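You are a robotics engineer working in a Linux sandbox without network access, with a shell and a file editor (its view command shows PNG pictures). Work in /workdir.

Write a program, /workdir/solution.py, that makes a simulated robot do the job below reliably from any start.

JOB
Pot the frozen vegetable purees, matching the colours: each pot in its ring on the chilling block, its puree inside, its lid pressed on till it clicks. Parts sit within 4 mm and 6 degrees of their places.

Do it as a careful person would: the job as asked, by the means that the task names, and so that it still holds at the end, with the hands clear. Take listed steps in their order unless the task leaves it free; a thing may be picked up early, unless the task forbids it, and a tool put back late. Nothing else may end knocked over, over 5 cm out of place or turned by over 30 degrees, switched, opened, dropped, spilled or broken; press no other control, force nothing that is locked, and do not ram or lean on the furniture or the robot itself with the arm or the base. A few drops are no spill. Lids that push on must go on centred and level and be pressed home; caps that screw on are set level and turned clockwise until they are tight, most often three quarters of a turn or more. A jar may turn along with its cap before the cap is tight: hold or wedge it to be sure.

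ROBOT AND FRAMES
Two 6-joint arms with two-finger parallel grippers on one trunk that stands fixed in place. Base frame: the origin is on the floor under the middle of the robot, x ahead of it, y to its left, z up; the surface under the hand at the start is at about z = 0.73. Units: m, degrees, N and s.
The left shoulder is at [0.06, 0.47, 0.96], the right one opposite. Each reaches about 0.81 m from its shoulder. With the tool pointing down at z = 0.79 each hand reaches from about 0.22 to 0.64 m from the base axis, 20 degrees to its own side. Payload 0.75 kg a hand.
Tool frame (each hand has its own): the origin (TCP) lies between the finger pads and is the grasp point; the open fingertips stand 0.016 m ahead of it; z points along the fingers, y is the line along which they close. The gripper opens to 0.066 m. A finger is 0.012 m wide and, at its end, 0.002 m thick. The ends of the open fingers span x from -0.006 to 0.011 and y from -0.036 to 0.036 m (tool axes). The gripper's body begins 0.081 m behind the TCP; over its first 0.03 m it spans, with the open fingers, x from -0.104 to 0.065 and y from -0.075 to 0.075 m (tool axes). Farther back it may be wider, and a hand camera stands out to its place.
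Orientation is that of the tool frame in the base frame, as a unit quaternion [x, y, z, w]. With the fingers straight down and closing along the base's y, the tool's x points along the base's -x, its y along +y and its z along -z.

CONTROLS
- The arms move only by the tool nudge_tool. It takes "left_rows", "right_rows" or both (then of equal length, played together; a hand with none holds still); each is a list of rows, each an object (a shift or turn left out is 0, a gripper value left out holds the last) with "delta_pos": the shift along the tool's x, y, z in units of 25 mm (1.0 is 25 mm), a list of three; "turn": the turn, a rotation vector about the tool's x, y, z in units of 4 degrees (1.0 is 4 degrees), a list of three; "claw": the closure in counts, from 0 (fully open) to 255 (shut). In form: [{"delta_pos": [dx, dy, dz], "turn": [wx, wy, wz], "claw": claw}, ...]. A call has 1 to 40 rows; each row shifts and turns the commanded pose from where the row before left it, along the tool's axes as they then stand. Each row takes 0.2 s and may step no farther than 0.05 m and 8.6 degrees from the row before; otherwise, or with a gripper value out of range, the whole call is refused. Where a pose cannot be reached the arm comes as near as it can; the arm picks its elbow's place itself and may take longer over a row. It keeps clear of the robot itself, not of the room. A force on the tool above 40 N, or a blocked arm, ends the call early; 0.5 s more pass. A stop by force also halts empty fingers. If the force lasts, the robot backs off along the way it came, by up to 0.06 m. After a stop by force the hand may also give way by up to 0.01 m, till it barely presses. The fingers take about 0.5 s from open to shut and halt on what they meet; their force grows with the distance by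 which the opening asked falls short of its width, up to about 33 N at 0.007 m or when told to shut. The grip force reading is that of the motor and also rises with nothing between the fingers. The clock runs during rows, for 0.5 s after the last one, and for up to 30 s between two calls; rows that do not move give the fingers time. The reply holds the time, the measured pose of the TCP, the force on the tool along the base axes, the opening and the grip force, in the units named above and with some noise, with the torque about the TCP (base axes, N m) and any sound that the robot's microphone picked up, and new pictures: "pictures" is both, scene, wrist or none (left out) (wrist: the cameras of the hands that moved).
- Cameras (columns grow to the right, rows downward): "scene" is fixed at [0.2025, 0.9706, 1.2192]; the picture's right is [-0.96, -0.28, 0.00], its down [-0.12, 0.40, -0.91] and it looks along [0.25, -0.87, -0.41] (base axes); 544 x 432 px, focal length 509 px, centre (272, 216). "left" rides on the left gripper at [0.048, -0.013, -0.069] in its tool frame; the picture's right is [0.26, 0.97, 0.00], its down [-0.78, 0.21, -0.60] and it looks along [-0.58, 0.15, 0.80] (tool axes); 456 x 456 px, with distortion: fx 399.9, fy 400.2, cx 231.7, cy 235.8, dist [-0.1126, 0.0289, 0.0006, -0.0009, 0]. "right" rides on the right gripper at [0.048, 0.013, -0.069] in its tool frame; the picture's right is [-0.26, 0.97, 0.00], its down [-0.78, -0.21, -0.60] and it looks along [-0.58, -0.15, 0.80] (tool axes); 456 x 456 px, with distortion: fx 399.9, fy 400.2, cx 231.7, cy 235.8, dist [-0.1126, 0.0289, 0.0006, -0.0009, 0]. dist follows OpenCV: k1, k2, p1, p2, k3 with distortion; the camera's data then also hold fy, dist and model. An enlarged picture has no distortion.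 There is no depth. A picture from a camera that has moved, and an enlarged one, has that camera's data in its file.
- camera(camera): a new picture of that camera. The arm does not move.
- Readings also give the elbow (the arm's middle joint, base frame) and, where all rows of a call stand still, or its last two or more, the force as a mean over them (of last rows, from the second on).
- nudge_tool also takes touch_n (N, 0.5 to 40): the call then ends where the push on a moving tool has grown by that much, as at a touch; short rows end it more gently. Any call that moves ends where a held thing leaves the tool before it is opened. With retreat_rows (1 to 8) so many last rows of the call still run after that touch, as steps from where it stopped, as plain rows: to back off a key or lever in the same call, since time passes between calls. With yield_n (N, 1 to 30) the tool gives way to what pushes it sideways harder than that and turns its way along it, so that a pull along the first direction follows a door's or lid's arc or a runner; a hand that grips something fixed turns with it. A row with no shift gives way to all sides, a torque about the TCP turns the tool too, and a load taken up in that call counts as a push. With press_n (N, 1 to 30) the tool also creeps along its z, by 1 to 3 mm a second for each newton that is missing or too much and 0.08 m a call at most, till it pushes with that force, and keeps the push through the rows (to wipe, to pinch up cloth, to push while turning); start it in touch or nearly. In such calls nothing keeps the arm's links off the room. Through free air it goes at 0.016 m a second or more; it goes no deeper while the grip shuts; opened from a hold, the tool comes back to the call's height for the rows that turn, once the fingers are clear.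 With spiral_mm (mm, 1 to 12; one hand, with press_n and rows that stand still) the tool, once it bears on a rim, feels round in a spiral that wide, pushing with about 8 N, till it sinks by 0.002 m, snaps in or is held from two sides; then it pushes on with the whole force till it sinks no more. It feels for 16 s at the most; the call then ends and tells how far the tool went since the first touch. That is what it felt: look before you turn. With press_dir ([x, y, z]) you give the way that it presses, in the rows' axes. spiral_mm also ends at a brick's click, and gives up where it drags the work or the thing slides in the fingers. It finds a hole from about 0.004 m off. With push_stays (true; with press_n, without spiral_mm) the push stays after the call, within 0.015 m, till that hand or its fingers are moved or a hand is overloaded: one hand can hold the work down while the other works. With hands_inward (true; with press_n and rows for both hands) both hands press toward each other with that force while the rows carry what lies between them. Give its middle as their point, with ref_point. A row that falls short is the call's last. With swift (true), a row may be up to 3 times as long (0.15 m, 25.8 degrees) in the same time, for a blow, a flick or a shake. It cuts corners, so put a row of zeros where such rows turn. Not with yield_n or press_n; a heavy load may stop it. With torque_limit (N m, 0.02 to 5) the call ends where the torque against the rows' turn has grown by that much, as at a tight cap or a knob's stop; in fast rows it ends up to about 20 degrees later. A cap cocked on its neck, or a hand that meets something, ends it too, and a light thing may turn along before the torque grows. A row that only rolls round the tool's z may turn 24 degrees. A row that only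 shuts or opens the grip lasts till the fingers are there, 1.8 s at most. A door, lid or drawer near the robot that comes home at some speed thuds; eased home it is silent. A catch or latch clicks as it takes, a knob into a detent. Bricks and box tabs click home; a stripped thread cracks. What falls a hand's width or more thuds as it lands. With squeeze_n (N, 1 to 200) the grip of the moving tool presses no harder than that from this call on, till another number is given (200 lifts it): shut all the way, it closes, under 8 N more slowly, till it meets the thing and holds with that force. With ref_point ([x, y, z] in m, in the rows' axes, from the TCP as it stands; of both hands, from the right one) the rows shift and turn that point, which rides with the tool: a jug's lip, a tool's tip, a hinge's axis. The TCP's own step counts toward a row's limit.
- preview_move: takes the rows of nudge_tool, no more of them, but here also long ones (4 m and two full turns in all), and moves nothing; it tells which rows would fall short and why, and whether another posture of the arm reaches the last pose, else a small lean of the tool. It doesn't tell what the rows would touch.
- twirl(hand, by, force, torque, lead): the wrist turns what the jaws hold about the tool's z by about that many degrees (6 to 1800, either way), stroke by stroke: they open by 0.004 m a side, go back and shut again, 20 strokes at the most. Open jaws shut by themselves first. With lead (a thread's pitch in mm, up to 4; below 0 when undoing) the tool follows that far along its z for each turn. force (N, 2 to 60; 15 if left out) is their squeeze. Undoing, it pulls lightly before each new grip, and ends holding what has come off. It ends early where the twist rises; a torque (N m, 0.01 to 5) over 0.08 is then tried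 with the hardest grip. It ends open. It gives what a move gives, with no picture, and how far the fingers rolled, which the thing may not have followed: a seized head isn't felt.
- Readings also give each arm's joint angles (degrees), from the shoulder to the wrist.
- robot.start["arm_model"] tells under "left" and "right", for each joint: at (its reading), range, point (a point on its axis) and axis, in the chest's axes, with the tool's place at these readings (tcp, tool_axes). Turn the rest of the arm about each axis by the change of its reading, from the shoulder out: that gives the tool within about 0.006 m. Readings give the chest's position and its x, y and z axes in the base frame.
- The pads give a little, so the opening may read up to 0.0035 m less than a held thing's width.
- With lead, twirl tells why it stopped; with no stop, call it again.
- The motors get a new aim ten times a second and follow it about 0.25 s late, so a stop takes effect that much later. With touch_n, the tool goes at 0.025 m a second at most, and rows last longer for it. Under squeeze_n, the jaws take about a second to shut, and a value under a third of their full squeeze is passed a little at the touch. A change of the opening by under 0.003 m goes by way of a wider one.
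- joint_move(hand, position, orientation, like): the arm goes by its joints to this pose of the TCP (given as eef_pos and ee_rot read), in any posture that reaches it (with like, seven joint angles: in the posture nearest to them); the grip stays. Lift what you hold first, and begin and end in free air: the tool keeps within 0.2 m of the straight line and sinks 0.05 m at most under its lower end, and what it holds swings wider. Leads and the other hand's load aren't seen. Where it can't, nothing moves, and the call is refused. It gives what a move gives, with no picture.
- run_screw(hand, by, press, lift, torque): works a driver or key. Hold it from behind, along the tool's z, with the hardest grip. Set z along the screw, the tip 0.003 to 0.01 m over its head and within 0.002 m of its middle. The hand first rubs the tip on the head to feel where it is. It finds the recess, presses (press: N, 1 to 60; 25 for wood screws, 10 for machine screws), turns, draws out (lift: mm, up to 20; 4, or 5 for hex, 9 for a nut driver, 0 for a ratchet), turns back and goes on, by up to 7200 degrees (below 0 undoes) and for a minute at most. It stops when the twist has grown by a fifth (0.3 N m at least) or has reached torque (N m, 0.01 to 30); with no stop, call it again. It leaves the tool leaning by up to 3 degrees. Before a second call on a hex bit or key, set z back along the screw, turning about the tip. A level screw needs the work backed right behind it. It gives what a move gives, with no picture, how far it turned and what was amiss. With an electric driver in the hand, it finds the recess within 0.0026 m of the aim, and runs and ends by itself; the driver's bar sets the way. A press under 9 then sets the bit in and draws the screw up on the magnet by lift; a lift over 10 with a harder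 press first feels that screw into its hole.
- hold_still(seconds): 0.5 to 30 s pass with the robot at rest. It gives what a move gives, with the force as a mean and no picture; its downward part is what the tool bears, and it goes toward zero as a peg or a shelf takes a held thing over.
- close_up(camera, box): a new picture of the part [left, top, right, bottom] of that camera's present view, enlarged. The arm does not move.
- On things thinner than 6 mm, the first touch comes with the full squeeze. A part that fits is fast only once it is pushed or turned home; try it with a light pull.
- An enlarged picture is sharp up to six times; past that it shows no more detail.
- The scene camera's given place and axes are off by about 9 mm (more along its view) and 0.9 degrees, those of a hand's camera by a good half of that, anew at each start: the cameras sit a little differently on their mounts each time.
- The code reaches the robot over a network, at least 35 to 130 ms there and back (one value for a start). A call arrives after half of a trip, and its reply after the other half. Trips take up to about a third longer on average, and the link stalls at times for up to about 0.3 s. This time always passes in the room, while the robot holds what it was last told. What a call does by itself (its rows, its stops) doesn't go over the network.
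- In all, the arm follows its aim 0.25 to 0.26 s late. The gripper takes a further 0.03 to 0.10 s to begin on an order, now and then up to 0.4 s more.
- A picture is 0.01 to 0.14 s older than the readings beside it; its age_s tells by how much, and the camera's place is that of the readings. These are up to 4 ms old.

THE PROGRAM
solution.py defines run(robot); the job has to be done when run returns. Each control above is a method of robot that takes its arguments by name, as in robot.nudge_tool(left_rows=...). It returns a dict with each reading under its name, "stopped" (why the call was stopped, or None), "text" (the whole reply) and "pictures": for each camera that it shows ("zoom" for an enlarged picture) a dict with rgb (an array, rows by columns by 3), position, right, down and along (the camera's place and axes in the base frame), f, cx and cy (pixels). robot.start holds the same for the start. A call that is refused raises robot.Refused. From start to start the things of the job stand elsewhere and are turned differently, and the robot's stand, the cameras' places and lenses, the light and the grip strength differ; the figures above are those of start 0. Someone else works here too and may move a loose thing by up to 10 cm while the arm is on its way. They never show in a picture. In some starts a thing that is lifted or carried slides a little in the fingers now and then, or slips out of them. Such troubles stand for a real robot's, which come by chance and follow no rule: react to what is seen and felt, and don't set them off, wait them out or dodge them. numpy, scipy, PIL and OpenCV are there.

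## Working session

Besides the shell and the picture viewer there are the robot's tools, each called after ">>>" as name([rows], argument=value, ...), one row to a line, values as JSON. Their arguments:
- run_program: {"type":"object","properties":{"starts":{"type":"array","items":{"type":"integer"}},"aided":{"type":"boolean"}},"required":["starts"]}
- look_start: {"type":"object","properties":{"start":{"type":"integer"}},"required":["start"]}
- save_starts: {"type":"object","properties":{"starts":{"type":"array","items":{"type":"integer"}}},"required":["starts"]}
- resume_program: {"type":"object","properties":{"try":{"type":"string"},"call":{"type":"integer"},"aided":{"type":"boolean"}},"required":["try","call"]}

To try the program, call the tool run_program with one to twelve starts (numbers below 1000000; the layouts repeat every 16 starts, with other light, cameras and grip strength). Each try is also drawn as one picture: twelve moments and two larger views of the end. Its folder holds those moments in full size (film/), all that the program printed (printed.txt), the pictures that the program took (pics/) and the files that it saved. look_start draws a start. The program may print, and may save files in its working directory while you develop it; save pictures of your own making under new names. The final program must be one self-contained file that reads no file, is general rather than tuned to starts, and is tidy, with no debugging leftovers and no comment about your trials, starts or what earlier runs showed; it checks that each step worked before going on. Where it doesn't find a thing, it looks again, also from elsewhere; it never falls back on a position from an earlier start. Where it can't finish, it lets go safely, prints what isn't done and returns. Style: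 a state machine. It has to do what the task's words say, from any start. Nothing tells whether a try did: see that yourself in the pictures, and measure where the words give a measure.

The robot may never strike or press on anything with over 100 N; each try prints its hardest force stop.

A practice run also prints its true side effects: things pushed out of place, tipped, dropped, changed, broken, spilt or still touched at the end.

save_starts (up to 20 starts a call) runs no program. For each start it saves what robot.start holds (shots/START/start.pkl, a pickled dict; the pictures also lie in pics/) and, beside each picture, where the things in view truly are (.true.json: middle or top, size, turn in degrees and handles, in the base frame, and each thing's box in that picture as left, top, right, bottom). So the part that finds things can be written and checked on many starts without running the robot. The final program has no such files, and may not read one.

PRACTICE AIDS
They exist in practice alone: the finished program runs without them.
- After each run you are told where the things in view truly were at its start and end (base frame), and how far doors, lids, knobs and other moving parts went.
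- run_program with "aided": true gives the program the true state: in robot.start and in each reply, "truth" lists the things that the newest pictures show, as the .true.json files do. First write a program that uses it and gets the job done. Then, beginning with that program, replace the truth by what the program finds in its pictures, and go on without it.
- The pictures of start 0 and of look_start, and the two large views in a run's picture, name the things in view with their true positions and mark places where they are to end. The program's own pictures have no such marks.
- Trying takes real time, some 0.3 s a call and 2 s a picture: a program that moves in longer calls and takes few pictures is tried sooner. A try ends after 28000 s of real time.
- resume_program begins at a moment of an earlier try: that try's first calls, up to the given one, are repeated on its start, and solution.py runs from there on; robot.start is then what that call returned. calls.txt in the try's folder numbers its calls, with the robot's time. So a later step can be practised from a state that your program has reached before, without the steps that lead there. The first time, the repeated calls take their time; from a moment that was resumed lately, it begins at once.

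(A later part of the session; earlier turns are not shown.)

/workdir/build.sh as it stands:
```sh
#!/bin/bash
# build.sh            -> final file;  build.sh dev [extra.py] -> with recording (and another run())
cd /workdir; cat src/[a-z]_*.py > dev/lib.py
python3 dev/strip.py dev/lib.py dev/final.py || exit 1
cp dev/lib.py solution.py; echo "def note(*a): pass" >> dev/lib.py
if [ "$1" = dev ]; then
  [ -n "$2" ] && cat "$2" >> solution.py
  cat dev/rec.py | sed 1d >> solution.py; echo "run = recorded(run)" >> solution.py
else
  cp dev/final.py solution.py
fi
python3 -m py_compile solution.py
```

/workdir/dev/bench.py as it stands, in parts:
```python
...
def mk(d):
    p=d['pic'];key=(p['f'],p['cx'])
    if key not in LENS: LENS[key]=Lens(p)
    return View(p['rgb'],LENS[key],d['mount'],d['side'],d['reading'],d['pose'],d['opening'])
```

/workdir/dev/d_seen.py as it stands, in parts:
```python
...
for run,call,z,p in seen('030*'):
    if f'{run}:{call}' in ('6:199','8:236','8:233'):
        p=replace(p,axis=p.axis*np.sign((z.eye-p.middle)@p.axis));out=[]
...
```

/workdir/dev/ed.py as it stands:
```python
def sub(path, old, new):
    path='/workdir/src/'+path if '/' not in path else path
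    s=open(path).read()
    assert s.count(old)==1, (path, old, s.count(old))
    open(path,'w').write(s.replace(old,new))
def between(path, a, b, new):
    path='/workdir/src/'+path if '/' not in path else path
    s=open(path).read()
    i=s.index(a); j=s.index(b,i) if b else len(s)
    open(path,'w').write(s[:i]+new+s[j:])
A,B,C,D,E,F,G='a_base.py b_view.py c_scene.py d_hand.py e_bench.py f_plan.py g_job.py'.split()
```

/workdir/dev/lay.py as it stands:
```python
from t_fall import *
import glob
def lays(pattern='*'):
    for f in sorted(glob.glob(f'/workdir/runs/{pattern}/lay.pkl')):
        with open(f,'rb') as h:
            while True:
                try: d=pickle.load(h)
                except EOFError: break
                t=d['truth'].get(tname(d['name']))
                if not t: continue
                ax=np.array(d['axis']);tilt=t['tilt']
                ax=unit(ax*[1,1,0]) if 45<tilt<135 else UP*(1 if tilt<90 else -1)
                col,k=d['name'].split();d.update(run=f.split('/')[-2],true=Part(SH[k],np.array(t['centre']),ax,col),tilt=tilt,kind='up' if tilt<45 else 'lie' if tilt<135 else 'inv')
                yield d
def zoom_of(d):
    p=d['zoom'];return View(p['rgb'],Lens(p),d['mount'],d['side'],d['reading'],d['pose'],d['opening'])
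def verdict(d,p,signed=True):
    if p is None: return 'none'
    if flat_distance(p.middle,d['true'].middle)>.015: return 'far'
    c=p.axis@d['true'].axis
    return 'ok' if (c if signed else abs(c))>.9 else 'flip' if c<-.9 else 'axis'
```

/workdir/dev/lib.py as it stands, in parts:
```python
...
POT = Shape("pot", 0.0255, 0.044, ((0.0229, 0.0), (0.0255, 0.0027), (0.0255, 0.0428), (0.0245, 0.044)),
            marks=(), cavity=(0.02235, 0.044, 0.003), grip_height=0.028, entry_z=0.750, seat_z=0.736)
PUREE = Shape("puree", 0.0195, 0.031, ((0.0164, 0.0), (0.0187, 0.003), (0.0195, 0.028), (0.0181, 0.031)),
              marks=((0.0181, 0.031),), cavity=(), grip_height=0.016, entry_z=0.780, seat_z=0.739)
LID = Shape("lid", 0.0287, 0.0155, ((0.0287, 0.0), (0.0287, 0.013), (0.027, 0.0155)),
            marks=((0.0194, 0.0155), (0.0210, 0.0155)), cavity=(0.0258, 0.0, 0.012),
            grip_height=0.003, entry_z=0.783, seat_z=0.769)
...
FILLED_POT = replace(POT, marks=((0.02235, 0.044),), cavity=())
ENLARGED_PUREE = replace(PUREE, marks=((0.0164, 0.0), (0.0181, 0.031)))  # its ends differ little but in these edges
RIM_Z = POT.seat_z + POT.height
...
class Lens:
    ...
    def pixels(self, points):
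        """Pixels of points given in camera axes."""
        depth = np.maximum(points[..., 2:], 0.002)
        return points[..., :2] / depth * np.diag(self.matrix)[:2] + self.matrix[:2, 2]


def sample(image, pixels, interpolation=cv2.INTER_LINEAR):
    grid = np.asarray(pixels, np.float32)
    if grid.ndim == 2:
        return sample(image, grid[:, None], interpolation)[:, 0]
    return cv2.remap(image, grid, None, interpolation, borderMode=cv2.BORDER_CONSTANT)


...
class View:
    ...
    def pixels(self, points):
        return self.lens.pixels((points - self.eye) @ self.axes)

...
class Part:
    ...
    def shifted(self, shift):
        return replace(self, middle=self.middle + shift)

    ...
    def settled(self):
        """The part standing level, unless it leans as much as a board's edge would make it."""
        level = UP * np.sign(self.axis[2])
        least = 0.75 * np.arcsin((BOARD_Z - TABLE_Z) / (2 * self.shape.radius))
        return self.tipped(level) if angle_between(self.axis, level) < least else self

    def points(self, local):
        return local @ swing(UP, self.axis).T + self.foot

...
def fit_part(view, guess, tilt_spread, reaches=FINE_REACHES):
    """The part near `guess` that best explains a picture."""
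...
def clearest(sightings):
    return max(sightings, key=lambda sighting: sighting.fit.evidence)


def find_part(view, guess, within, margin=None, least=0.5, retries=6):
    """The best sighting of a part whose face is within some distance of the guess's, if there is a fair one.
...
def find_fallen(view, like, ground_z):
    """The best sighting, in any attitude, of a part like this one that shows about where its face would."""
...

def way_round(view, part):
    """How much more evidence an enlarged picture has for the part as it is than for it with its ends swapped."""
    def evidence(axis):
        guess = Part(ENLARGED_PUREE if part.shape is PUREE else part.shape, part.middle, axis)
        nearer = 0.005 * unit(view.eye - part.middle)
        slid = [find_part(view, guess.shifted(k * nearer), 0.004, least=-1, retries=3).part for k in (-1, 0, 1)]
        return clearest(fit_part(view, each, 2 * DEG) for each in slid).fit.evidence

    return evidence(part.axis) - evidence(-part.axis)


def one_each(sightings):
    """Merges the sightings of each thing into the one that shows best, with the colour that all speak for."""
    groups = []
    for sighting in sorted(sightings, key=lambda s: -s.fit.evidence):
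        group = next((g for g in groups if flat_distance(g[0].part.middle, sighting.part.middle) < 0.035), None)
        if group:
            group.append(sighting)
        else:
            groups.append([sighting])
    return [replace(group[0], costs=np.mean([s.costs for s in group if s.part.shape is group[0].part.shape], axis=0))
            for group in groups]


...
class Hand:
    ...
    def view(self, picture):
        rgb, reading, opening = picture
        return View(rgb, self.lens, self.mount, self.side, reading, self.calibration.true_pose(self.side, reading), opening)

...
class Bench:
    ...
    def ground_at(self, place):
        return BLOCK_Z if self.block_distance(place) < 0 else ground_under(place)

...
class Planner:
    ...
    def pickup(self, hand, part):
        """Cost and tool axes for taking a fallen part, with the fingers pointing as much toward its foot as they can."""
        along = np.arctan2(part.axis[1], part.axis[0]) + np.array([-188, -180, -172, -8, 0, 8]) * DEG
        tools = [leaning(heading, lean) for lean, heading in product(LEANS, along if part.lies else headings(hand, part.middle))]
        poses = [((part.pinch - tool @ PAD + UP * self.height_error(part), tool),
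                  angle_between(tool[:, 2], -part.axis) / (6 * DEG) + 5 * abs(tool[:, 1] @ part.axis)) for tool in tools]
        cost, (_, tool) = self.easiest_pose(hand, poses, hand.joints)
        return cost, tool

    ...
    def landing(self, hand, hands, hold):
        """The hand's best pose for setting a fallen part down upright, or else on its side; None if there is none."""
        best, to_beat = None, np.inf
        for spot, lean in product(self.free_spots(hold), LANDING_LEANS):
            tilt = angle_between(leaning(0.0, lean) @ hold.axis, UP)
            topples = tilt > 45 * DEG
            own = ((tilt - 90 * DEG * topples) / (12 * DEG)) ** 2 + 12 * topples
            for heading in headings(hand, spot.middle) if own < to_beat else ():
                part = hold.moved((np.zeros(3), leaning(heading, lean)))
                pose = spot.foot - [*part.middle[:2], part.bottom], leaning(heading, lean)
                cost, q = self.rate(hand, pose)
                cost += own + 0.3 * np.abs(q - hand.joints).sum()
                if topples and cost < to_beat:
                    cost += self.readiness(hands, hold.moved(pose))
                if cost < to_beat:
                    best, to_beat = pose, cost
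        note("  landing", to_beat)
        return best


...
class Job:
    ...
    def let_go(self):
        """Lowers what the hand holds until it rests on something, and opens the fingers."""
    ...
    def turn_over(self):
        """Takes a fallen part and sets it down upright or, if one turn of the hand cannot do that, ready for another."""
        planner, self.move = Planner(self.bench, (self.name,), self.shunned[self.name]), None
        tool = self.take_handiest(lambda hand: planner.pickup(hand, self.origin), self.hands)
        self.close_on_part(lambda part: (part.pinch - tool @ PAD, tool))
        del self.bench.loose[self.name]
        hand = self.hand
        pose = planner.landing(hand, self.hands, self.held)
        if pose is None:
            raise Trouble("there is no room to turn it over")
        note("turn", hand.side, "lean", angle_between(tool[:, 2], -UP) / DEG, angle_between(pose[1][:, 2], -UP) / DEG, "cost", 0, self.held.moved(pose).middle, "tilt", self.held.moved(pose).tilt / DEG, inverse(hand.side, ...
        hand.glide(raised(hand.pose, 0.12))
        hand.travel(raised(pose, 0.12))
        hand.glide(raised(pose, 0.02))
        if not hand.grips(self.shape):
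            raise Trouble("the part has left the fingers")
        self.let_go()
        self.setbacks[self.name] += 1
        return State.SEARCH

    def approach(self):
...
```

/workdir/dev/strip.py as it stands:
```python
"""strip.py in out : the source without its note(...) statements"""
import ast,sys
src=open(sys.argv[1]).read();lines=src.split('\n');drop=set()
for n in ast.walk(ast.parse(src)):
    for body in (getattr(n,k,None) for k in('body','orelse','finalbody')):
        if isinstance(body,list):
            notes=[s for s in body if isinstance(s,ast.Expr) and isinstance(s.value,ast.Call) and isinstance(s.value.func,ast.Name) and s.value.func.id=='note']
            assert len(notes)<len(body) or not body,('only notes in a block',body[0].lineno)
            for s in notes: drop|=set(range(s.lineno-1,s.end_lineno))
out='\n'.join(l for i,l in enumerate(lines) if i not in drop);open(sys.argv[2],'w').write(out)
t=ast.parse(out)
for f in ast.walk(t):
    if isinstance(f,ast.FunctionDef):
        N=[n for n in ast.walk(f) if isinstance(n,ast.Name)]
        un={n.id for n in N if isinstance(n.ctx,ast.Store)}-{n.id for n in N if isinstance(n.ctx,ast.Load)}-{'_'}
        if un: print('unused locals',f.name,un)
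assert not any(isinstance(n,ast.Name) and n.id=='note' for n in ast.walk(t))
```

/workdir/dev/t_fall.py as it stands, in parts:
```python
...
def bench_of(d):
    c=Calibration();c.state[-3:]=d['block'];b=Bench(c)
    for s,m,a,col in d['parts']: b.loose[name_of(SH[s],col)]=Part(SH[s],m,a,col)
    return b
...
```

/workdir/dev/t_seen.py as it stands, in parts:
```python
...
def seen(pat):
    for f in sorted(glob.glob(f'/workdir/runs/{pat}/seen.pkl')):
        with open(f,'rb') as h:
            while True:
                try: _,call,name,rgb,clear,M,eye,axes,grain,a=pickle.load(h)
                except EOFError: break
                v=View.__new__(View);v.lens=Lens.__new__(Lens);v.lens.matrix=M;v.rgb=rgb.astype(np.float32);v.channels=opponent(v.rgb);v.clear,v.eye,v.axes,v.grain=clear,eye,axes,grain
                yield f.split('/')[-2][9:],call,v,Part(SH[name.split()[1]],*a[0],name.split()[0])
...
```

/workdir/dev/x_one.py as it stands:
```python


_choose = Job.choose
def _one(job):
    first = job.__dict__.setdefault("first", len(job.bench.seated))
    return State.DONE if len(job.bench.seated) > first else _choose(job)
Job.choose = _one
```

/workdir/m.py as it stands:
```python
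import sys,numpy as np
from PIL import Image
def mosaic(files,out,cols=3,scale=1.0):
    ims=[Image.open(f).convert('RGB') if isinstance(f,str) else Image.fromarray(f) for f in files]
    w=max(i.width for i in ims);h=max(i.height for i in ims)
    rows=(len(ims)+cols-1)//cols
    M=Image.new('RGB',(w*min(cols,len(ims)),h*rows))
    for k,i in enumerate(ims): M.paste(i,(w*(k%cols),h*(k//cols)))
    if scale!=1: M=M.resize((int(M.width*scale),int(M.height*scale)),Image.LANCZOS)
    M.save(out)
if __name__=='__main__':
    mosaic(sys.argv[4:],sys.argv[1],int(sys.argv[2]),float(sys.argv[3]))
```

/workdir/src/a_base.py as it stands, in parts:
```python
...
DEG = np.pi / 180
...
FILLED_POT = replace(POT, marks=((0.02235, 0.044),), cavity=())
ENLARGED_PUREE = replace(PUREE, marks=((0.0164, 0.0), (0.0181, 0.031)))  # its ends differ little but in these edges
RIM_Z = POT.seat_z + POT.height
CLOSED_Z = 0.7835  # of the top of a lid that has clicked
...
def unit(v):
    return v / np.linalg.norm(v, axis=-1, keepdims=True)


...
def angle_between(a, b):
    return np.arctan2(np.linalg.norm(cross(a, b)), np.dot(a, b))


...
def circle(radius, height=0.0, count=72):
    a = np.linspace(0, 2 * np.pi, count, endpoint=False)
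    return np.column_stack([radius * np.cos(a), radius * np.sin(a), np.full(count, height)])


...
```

View /workdir/v/a.png

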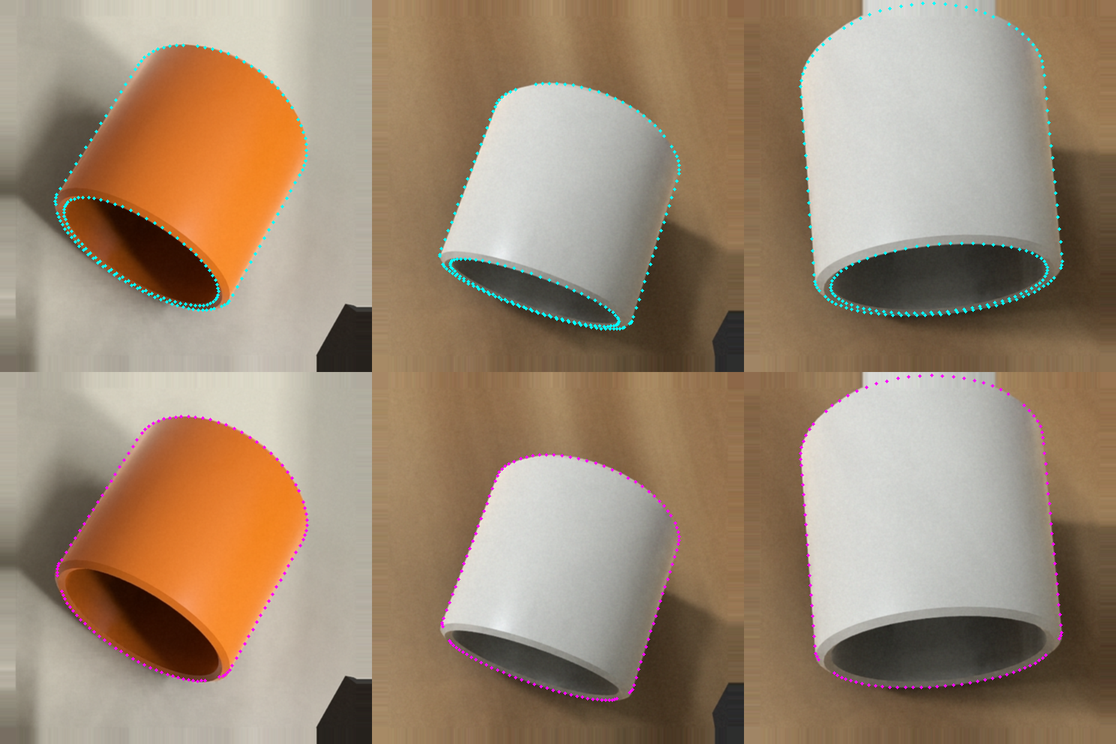

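```bash
cd /workdir/dev; python3 - <<'E'
from ed import *
between(A,"ENLARGED_PUREE = ","RIM_Z = ",'''ENLARGED = {POT: replace(POT, cavity=(0.0215, 0.044, 0.003)), LID: LID,  # as close-ups show them
            PUREE: replace(PUREE, marks=((0.0164, 0.0), (0.0181, 0.031)))}
''')
sub(C,"guess = Part(ENLARGED_PUREE if part.shape is PUREE else part.shape, part.middle, axis)","guess = Part(ENLARGED[part.shape], part.middle, axis)")
E
../build.sh dev; cat > t_pot3.py <<'E'
from t_seen import *
from lay import *
import lib
MOUTH='4:297 4:300 4:306 6:196 6:199 7:249 8:233 8:236 8:286 8:289 9:259'.split();UNDER='4:249 7:239 7:242 8:184 8:187'.split()
S=[]
for run,call,z,p in seen('030*'):
    if p.shape is POT and f'{run}:{call}' in MOUTH+UNDER:
        m=f'{run}:{call}' in MOUTH;S.append((('lie','mouth' if m else 'under'),z,replace(p,axis=p.axis*np.sign((z.eye-p.middle)@p.axis)*(1 if m else -1))))
for d in lays('029*'):
    t=d['true']
    if t.shape is not POT or 'zoom' not in d: continue
    v=mk(d);z=zoom_of(d);p=find_fallen(v,t,bench_of(d).ground_at(t.middle)).part.settled();p=replace(p,axis=p.axis*np.sign(p.axis@t.axis))
    e=(z.eye-p.middle)@p.axis;S.append(((d['kind'],'mouth' if e>.033 else 'under' if e<-.033 else 'side'),z,p))
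for r in map(float,sys.argv[1:]):
    lib.ENLARGED[POT]=replace(POT,cavity=(r,.044,.003));out={}
    for k,z,p in S: out.setdefault(k,[]).append(round(way_round(z,p)))
    for k,v in out.items(): print(r,*k,*sorted(v))
E
export OMP_NUM_THREADS=1; python3 t_pot3.py .0212 .0215 > /tmp/a.txt & python3 t_pot3.py .0218 .0220; wait; cat /tmp/a.txt
```

```text
0.0218 lie under -5 0 3 3 7 8 11 13 16 22
0.0218 lie mouth -2 -2 3 5 5 5 5 6 7 8 9 9 13 14 15 19 26 35
0.0218 up mouth 12 29 30 30 31 32 33 33 33 33 35 35 36 36 36 39 47
0.0218 inv under 14 16 17 18 18 20 21 21 23 25
0.0218 lie side 1 3 5 5 5 8 11 12
0.022 lie under -6 -1 1 1 5 6 13 13 14 20
0.022 lie mouth -3 -2 3 3 4 4 7 8 8 8 9 10 14 15 18 21 28 36
0.022 up mouth 18 39 39 41 41 41 42 42 43 43 44 44 46 47 49 49 57
0.022 inv under 14 15 18 19 20 20 25 30 30 31
0.022 lie side 1 3 5 5 5 8 11 12
0.0212 lie under -3 5 9 14 14 14 14 15 20 34
0.0212 lie mouth -2 1 4 4 5 6 8 9 9 9 9 10 10 10 13 15 21 30
0.0212 up mouth -26 -24 -24 -23 -23 -22 -21 -21 -21 -17 -17 -16 -16 -15 -13 -11 -7
0.0212 inv under 13 15 16 17 17 19 19 20 21 23
0.0212 lie side 1 3 5 5 5 11 12 21
0.0215 lie under -5 1 3 5 13 13 16 16 19 29
0.0215 lie mouth -2 -1 6 6 6 6 7 8 8 9 9 9 10 12 14 16 24 33
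0.0215 up mouth -3 -2 0 1 2 3 6 7 8 8 8 9 12 12 12 15 23
0.0215 inv under 14 15 15 17 17 18 20 20 21 22
0.0215 lie side -3 1 3 5 5 5 11 12
```

```bash
cd /workdir/dev; python3 - <<'E'
from ed import *
between(A,"ENLARGED = {","RIM_Z = ","ENLARGED_PUREE = replace(PUREE, marks=((0.0164, 0.0), (0.0181, 0.031)))  # its ends differ little but in these edges\n")
between(C,"def way_round(","def one_each(",'''def way_round(view, part):
    """How strongly an enlarged picture speaks for the part as it is, and not with its ends swapped; 15 is convincing."""
    to_eye = unit(view.eye - part.middle)

    def sighting(axis):
        guess = Part(ENLARGED_PUREE if part.shape is PUREE else part.shape, part.middle, axis)
        slid = [find_part(view, guess.shifted(nearer * to_eye), 0.004, least=-1, retries=3) for nearer in (-0.005, 0, 0.005)]
        return clearest(fit_part(view, each.part, 2 * DEG) for each in slid)

    if part.shape is not POT:
        return sighting(part.axis).fit.evidence - sighting(-part.axis).fit.evidence
    slant = to_eye @ part.axis
    facing = sighting(np.copysign(1, slant) * part.axis).part  # if that end is its mouth, it is dark inside
    rim, inside = (sample(view.rgb, view.pixels(facing.points(circle(radius, POT.height)))).sum(1) + 10
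                   for radius in (0.0232, 0.018))
    return np.copysign(np.clip(5 * abs(slant) - 1, 0, 1), slant) * 100 * (np.log(np.median(rim / inside)) - 0.28)


''')
E
../build.sh dev; sed -i 's/lib.ENLARGED\[POT\]=replace(POT,cavity=(r,.044,.003));//' t_pot3.py; python3 t_pot3.py 0
```

```text
0.0 lie under 6 7 10 10 12 13 13 21 27 34
0.0 lie mouth -2 0 1 2 3 5 8 13 13 15 23 25 27 29 30 30 37 87
0.0 up mouth 49 52 53 53 55 61 66 66 71 77 77 79 80 81 81 82 83
0.0 inv under 23 29 30 30 31 33 35 35 38 42
0.0 lie side -1 0 0 0 0 0 0 0
```

```bash
cd /workdir/dev; python3 - <<'E'
from ed import *
sub(F,"own = ((tilt - 90 * DEG * topples) / (12 * DEG)) ** 2 + 12 * topples","own = ((tilt - 78 * DEG * topples) / (9 * DEG)) ** 2 + 12 * topples  # a lid any steeper would fall back")
sub(F,"angle_between(tool[:, 2], -part.axis) / (6 * DEG)","angle_between(tool[:, 2], -part.axis) / (5 * DEG)")
sub(G,'''        self.let_go()
        self.setbacks[self.name] += 1
''','''        self.let_go()
        self.setbacks[self.name] += 1
        self.shunned[self.name].append(pose)
''')
E
cd ..; ./build.sh dev dev/x_one.py
```

```text
(no output)
```

>>> resume_program(try="025_start82", call=58, aided=true)

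```text
start 82: the program ran to its end; ended at 322 s after 91 calls; force stops 0; side effects: none; picture: runs/031_start82/film.png
truly, at the start (base frame, m): chilling block middle [0.554, 0.015, 0.74], turned -88.0 degrees; orange freezer pot middle [0.246, 0.306, 0.752], turned -13.0 degrees; frozen carrot puree middle [0.402, 0.035, 0.745], turned 12.0 degrees; green freezer pot middle [0.624, 0.52, 0.752], turned -95.0 degrees; frozen pea puree middle [0.338, -0.462, 0.745], turned 58.0 degrees; red freezer pot middle [0.514, 0.274, 0.761], turned 104.0 degrees; frozen tomato puree middle [0.637, 0.239, 0.754], turned 87.0 degrees; yellow freezer pot middle [0.639, 0.314, 0.761], turned 79.0 degrees; frozen pumpkin puree middle [0.519, 0.483, 0.745], turned 123.0 degrees; white freezer pot middle [0.748, 0.347, 0.752], turned -129.0 degrees; frozen potato puree middle [0.334, 0.021, 0.745], turned 21.0 degrees; purple freezer pot middle [0.368, 0.214, 0.756], turned -124.0 degrees; frozen beetroot puree middle [0.434, 0.414, 0.754], turned 97.0 degrees; orange pot lid middle [0.632, -0.557, 0.738], turned 91.0 degrees; green pot lid middle [0.399, -0.152, 0.743], turned 44.0 degrees; red pot lid middle [0.653, -0.405, 0.747], turned -114.0 degrees
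truly, at the end (base frame, m): chilling block middle [0.554, 0.015, 0.74], turned -88.0 degrees; orange freezer pot middle [0.246, 0.306, 0.752], turned -13.0 degrees; frozen carrot puree middle [0.402, 0.035, 0.745], turned 12.0 degrees; green freezer pot middle [0.624, 0.52, 0.752], turned -95.0 degrees; frozen pea puree middle [0.338, -0.462, 0.745], turned 58.0 degrees; red freezer pot middle [0.599, -0.066, 0.758], turned -169.0 degrees; frozen tomato puree middle [0.637, 0.239, 0.754], turned 87.0 degrees; yellow freezer pot middle [0.639, 0.314, 0.761], turned 79.0 degrees; frozen pumpkin puree middle [0.519, 0.483, 0.745], turned 123.0 degrees; white freezer pot middle [0.748, 0.347, 0.752], turned -129.0 degrees; frozen potato puree middle [0.334, 0.021, 0.745], turned 21.0 degrees; purple freezer pot middle [0.372, 0.218, 0.757], turned -119.0 degrees; frozen beetroot puree middle [0.434, 0.414, 0.754], turned 97.0 degrees; orange pot lid middle [0.632, -0.557, 0.738], turned 91.0 degrees; green pot lid middle [0.399, -0.152, 0.743], turned 44.0 degrees; red pot lid middle [0.653, -0.405, 0.747], turned -114.0 degrees
[91] !!! Not done: green pot, orange pot, purple pot, white pot, yellow pot, red puree, green puree, orange puree, purple puree, white puree, yellow puree, red lid, green lid, orange lid, purple lid, white lid, yellow lid | real 143 s, cpu 24 s, calls 91
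```

>>> resume_program(try="025_start81", call=560, aided=true)

```text
start 81: the program ran to its end; ended at 1088 s after 54 calls; force stops 0; side effects: none; picture: runs/032_start81/film.png
truly, at the start (base frame, m): chilling block middle [0.53, 0.0, 0.74], turned -90.0 degrees; orange freezer pot middle [0.515, 0.498, 0.752], turned 25.0 degrees; frozen carrot puree middle [0.376, 0.006, 0.745], turned -96.0 degrees; green freezer pot middle [0.761, 0.351, 0.752], turned 53.0 degrees; frozen pea puree middle [0.374, -0.255, 0.75], turned -127.0 degrees; red freezer pot middle [0.539, 0.169, 0.761], turned -91.0 degrees; frozen tomato puree middle [0.369, 0.079, 0.745], turned -176.0 degrees; yellow freezer pot middle [0.649, 0.514, 0.752], turned 42.0 degrees; frozen pumpkin puree middle [0.621, 0.299, 0.754], turned -36.0 degrees; white freezer pot middle [0.53, 0.335, 0.761], turned -13.0 degrees; frozen potato puree middle [0.446, -0.35, 0.754], turned 52.0 degrees; purple freezer pot middle [0.438, 0.313, 0.761], turned -109.0 degrees; frozen beetroot puree middle [0.724, 0.258, 0.745], turned -23.0 degrees; orange pot lid middle [0.527, -0.429, 0.747], turned -25.0 degrees; green pot lid middle [0.718, -0.527, 0.738], turned 48.0 degrees; red pot lid middle [0.695, -0.278, 0.743], turned -8.0 degrees
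truly, at the end (base frame, m): chilling block middle [0.53, 0.0, 0.74], turned -90.0 degrees; orange freezer pot middle [0.572, 0.082, 0.758], turned 6.0 degrees; green freezer pot middle [0.573, 0.0, 0.758], turned 12.0 degrees; red freezer pot middle [0.572, -0.082, 0.758], turned 131.0 degrees; yellow freezer pot middle [0.489, 0.082, 0.758], turned -4.0 degrees; frozen pumpkin puree middle [0.487, 0.083, 0.755], turned -61.0 degrees; white freezer pot middle [0.487, 0.0, 0.758], turned -44.0 degrees; frozen potato puree middle [0.488, -0.001, 0.755], turned 37.0 degrees; purple freezer pot middle [0.489, -0.081, 0.758], turned -103.0 degrees; orange pot lid middle [0.572, 0.082, 0.776], turned 104.0 degrees; green pot lid middle [0.573, 0.0, 0.776], turned 111.0 degrees; red pot lid middle [0.572, -0.082, 0.776], turned -17.0 degrees; yellow pot lid middle [0.744, -0.393, 0.738], turned -154.0 degrees; white pot lid middle [0.501, -0.256, 0.747], turned 144.0 degrees; purple pot lid middle [0.335, -0.105, 0.738], turned -85.0 degrees; beech board middle [0.53, 0.305, 0.734], turned -90.0 degrees
[54] !!! Not done: purple lid, white lid, yellow lid | real 61 s, cpu 5 s, calls 54
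```

```bash
cd /workdir; ls; wc -l src/*; cat build.sh; cp -r src src033
```

```text
__pycache__
build.sh
dev
m.py
mos.py
pics
runs
shots
snaps
solution.py
src
src024
src025
src_014
src_020
start0
tab.py
v
views
   289 src/a_base.py
   215 src/b_view.py
   413 src/c_scene.py
   264 src/d_hand.py
   169 src/e_bench.py
   215 src/f_plan.py
   528 src/g_job.py
  2093 total
#!/bin/bash
# build.sh            -> final file;  build.sh dev [extra.py] -> with recording (and another run())
cd /workdir; cat src/[a-z]_*.py > dev/lib.py
python3 dev/strip.py dev/lib.py dev/final.py || exit 1
cp dev/lib.py solution.py; echo "def note(*a): pass" >> dev/lib.py
if [ "$1" = dev ]; then
  [ -n "$2" ] && cat "$2" >> solution.py
  cat dev/rec.py | sed 1d >> solution.py; echo "run = recorded(run)" >> solution.py
else
  cp dev/final.py solution.py
fi
python3 -m py_compile solution.py
```

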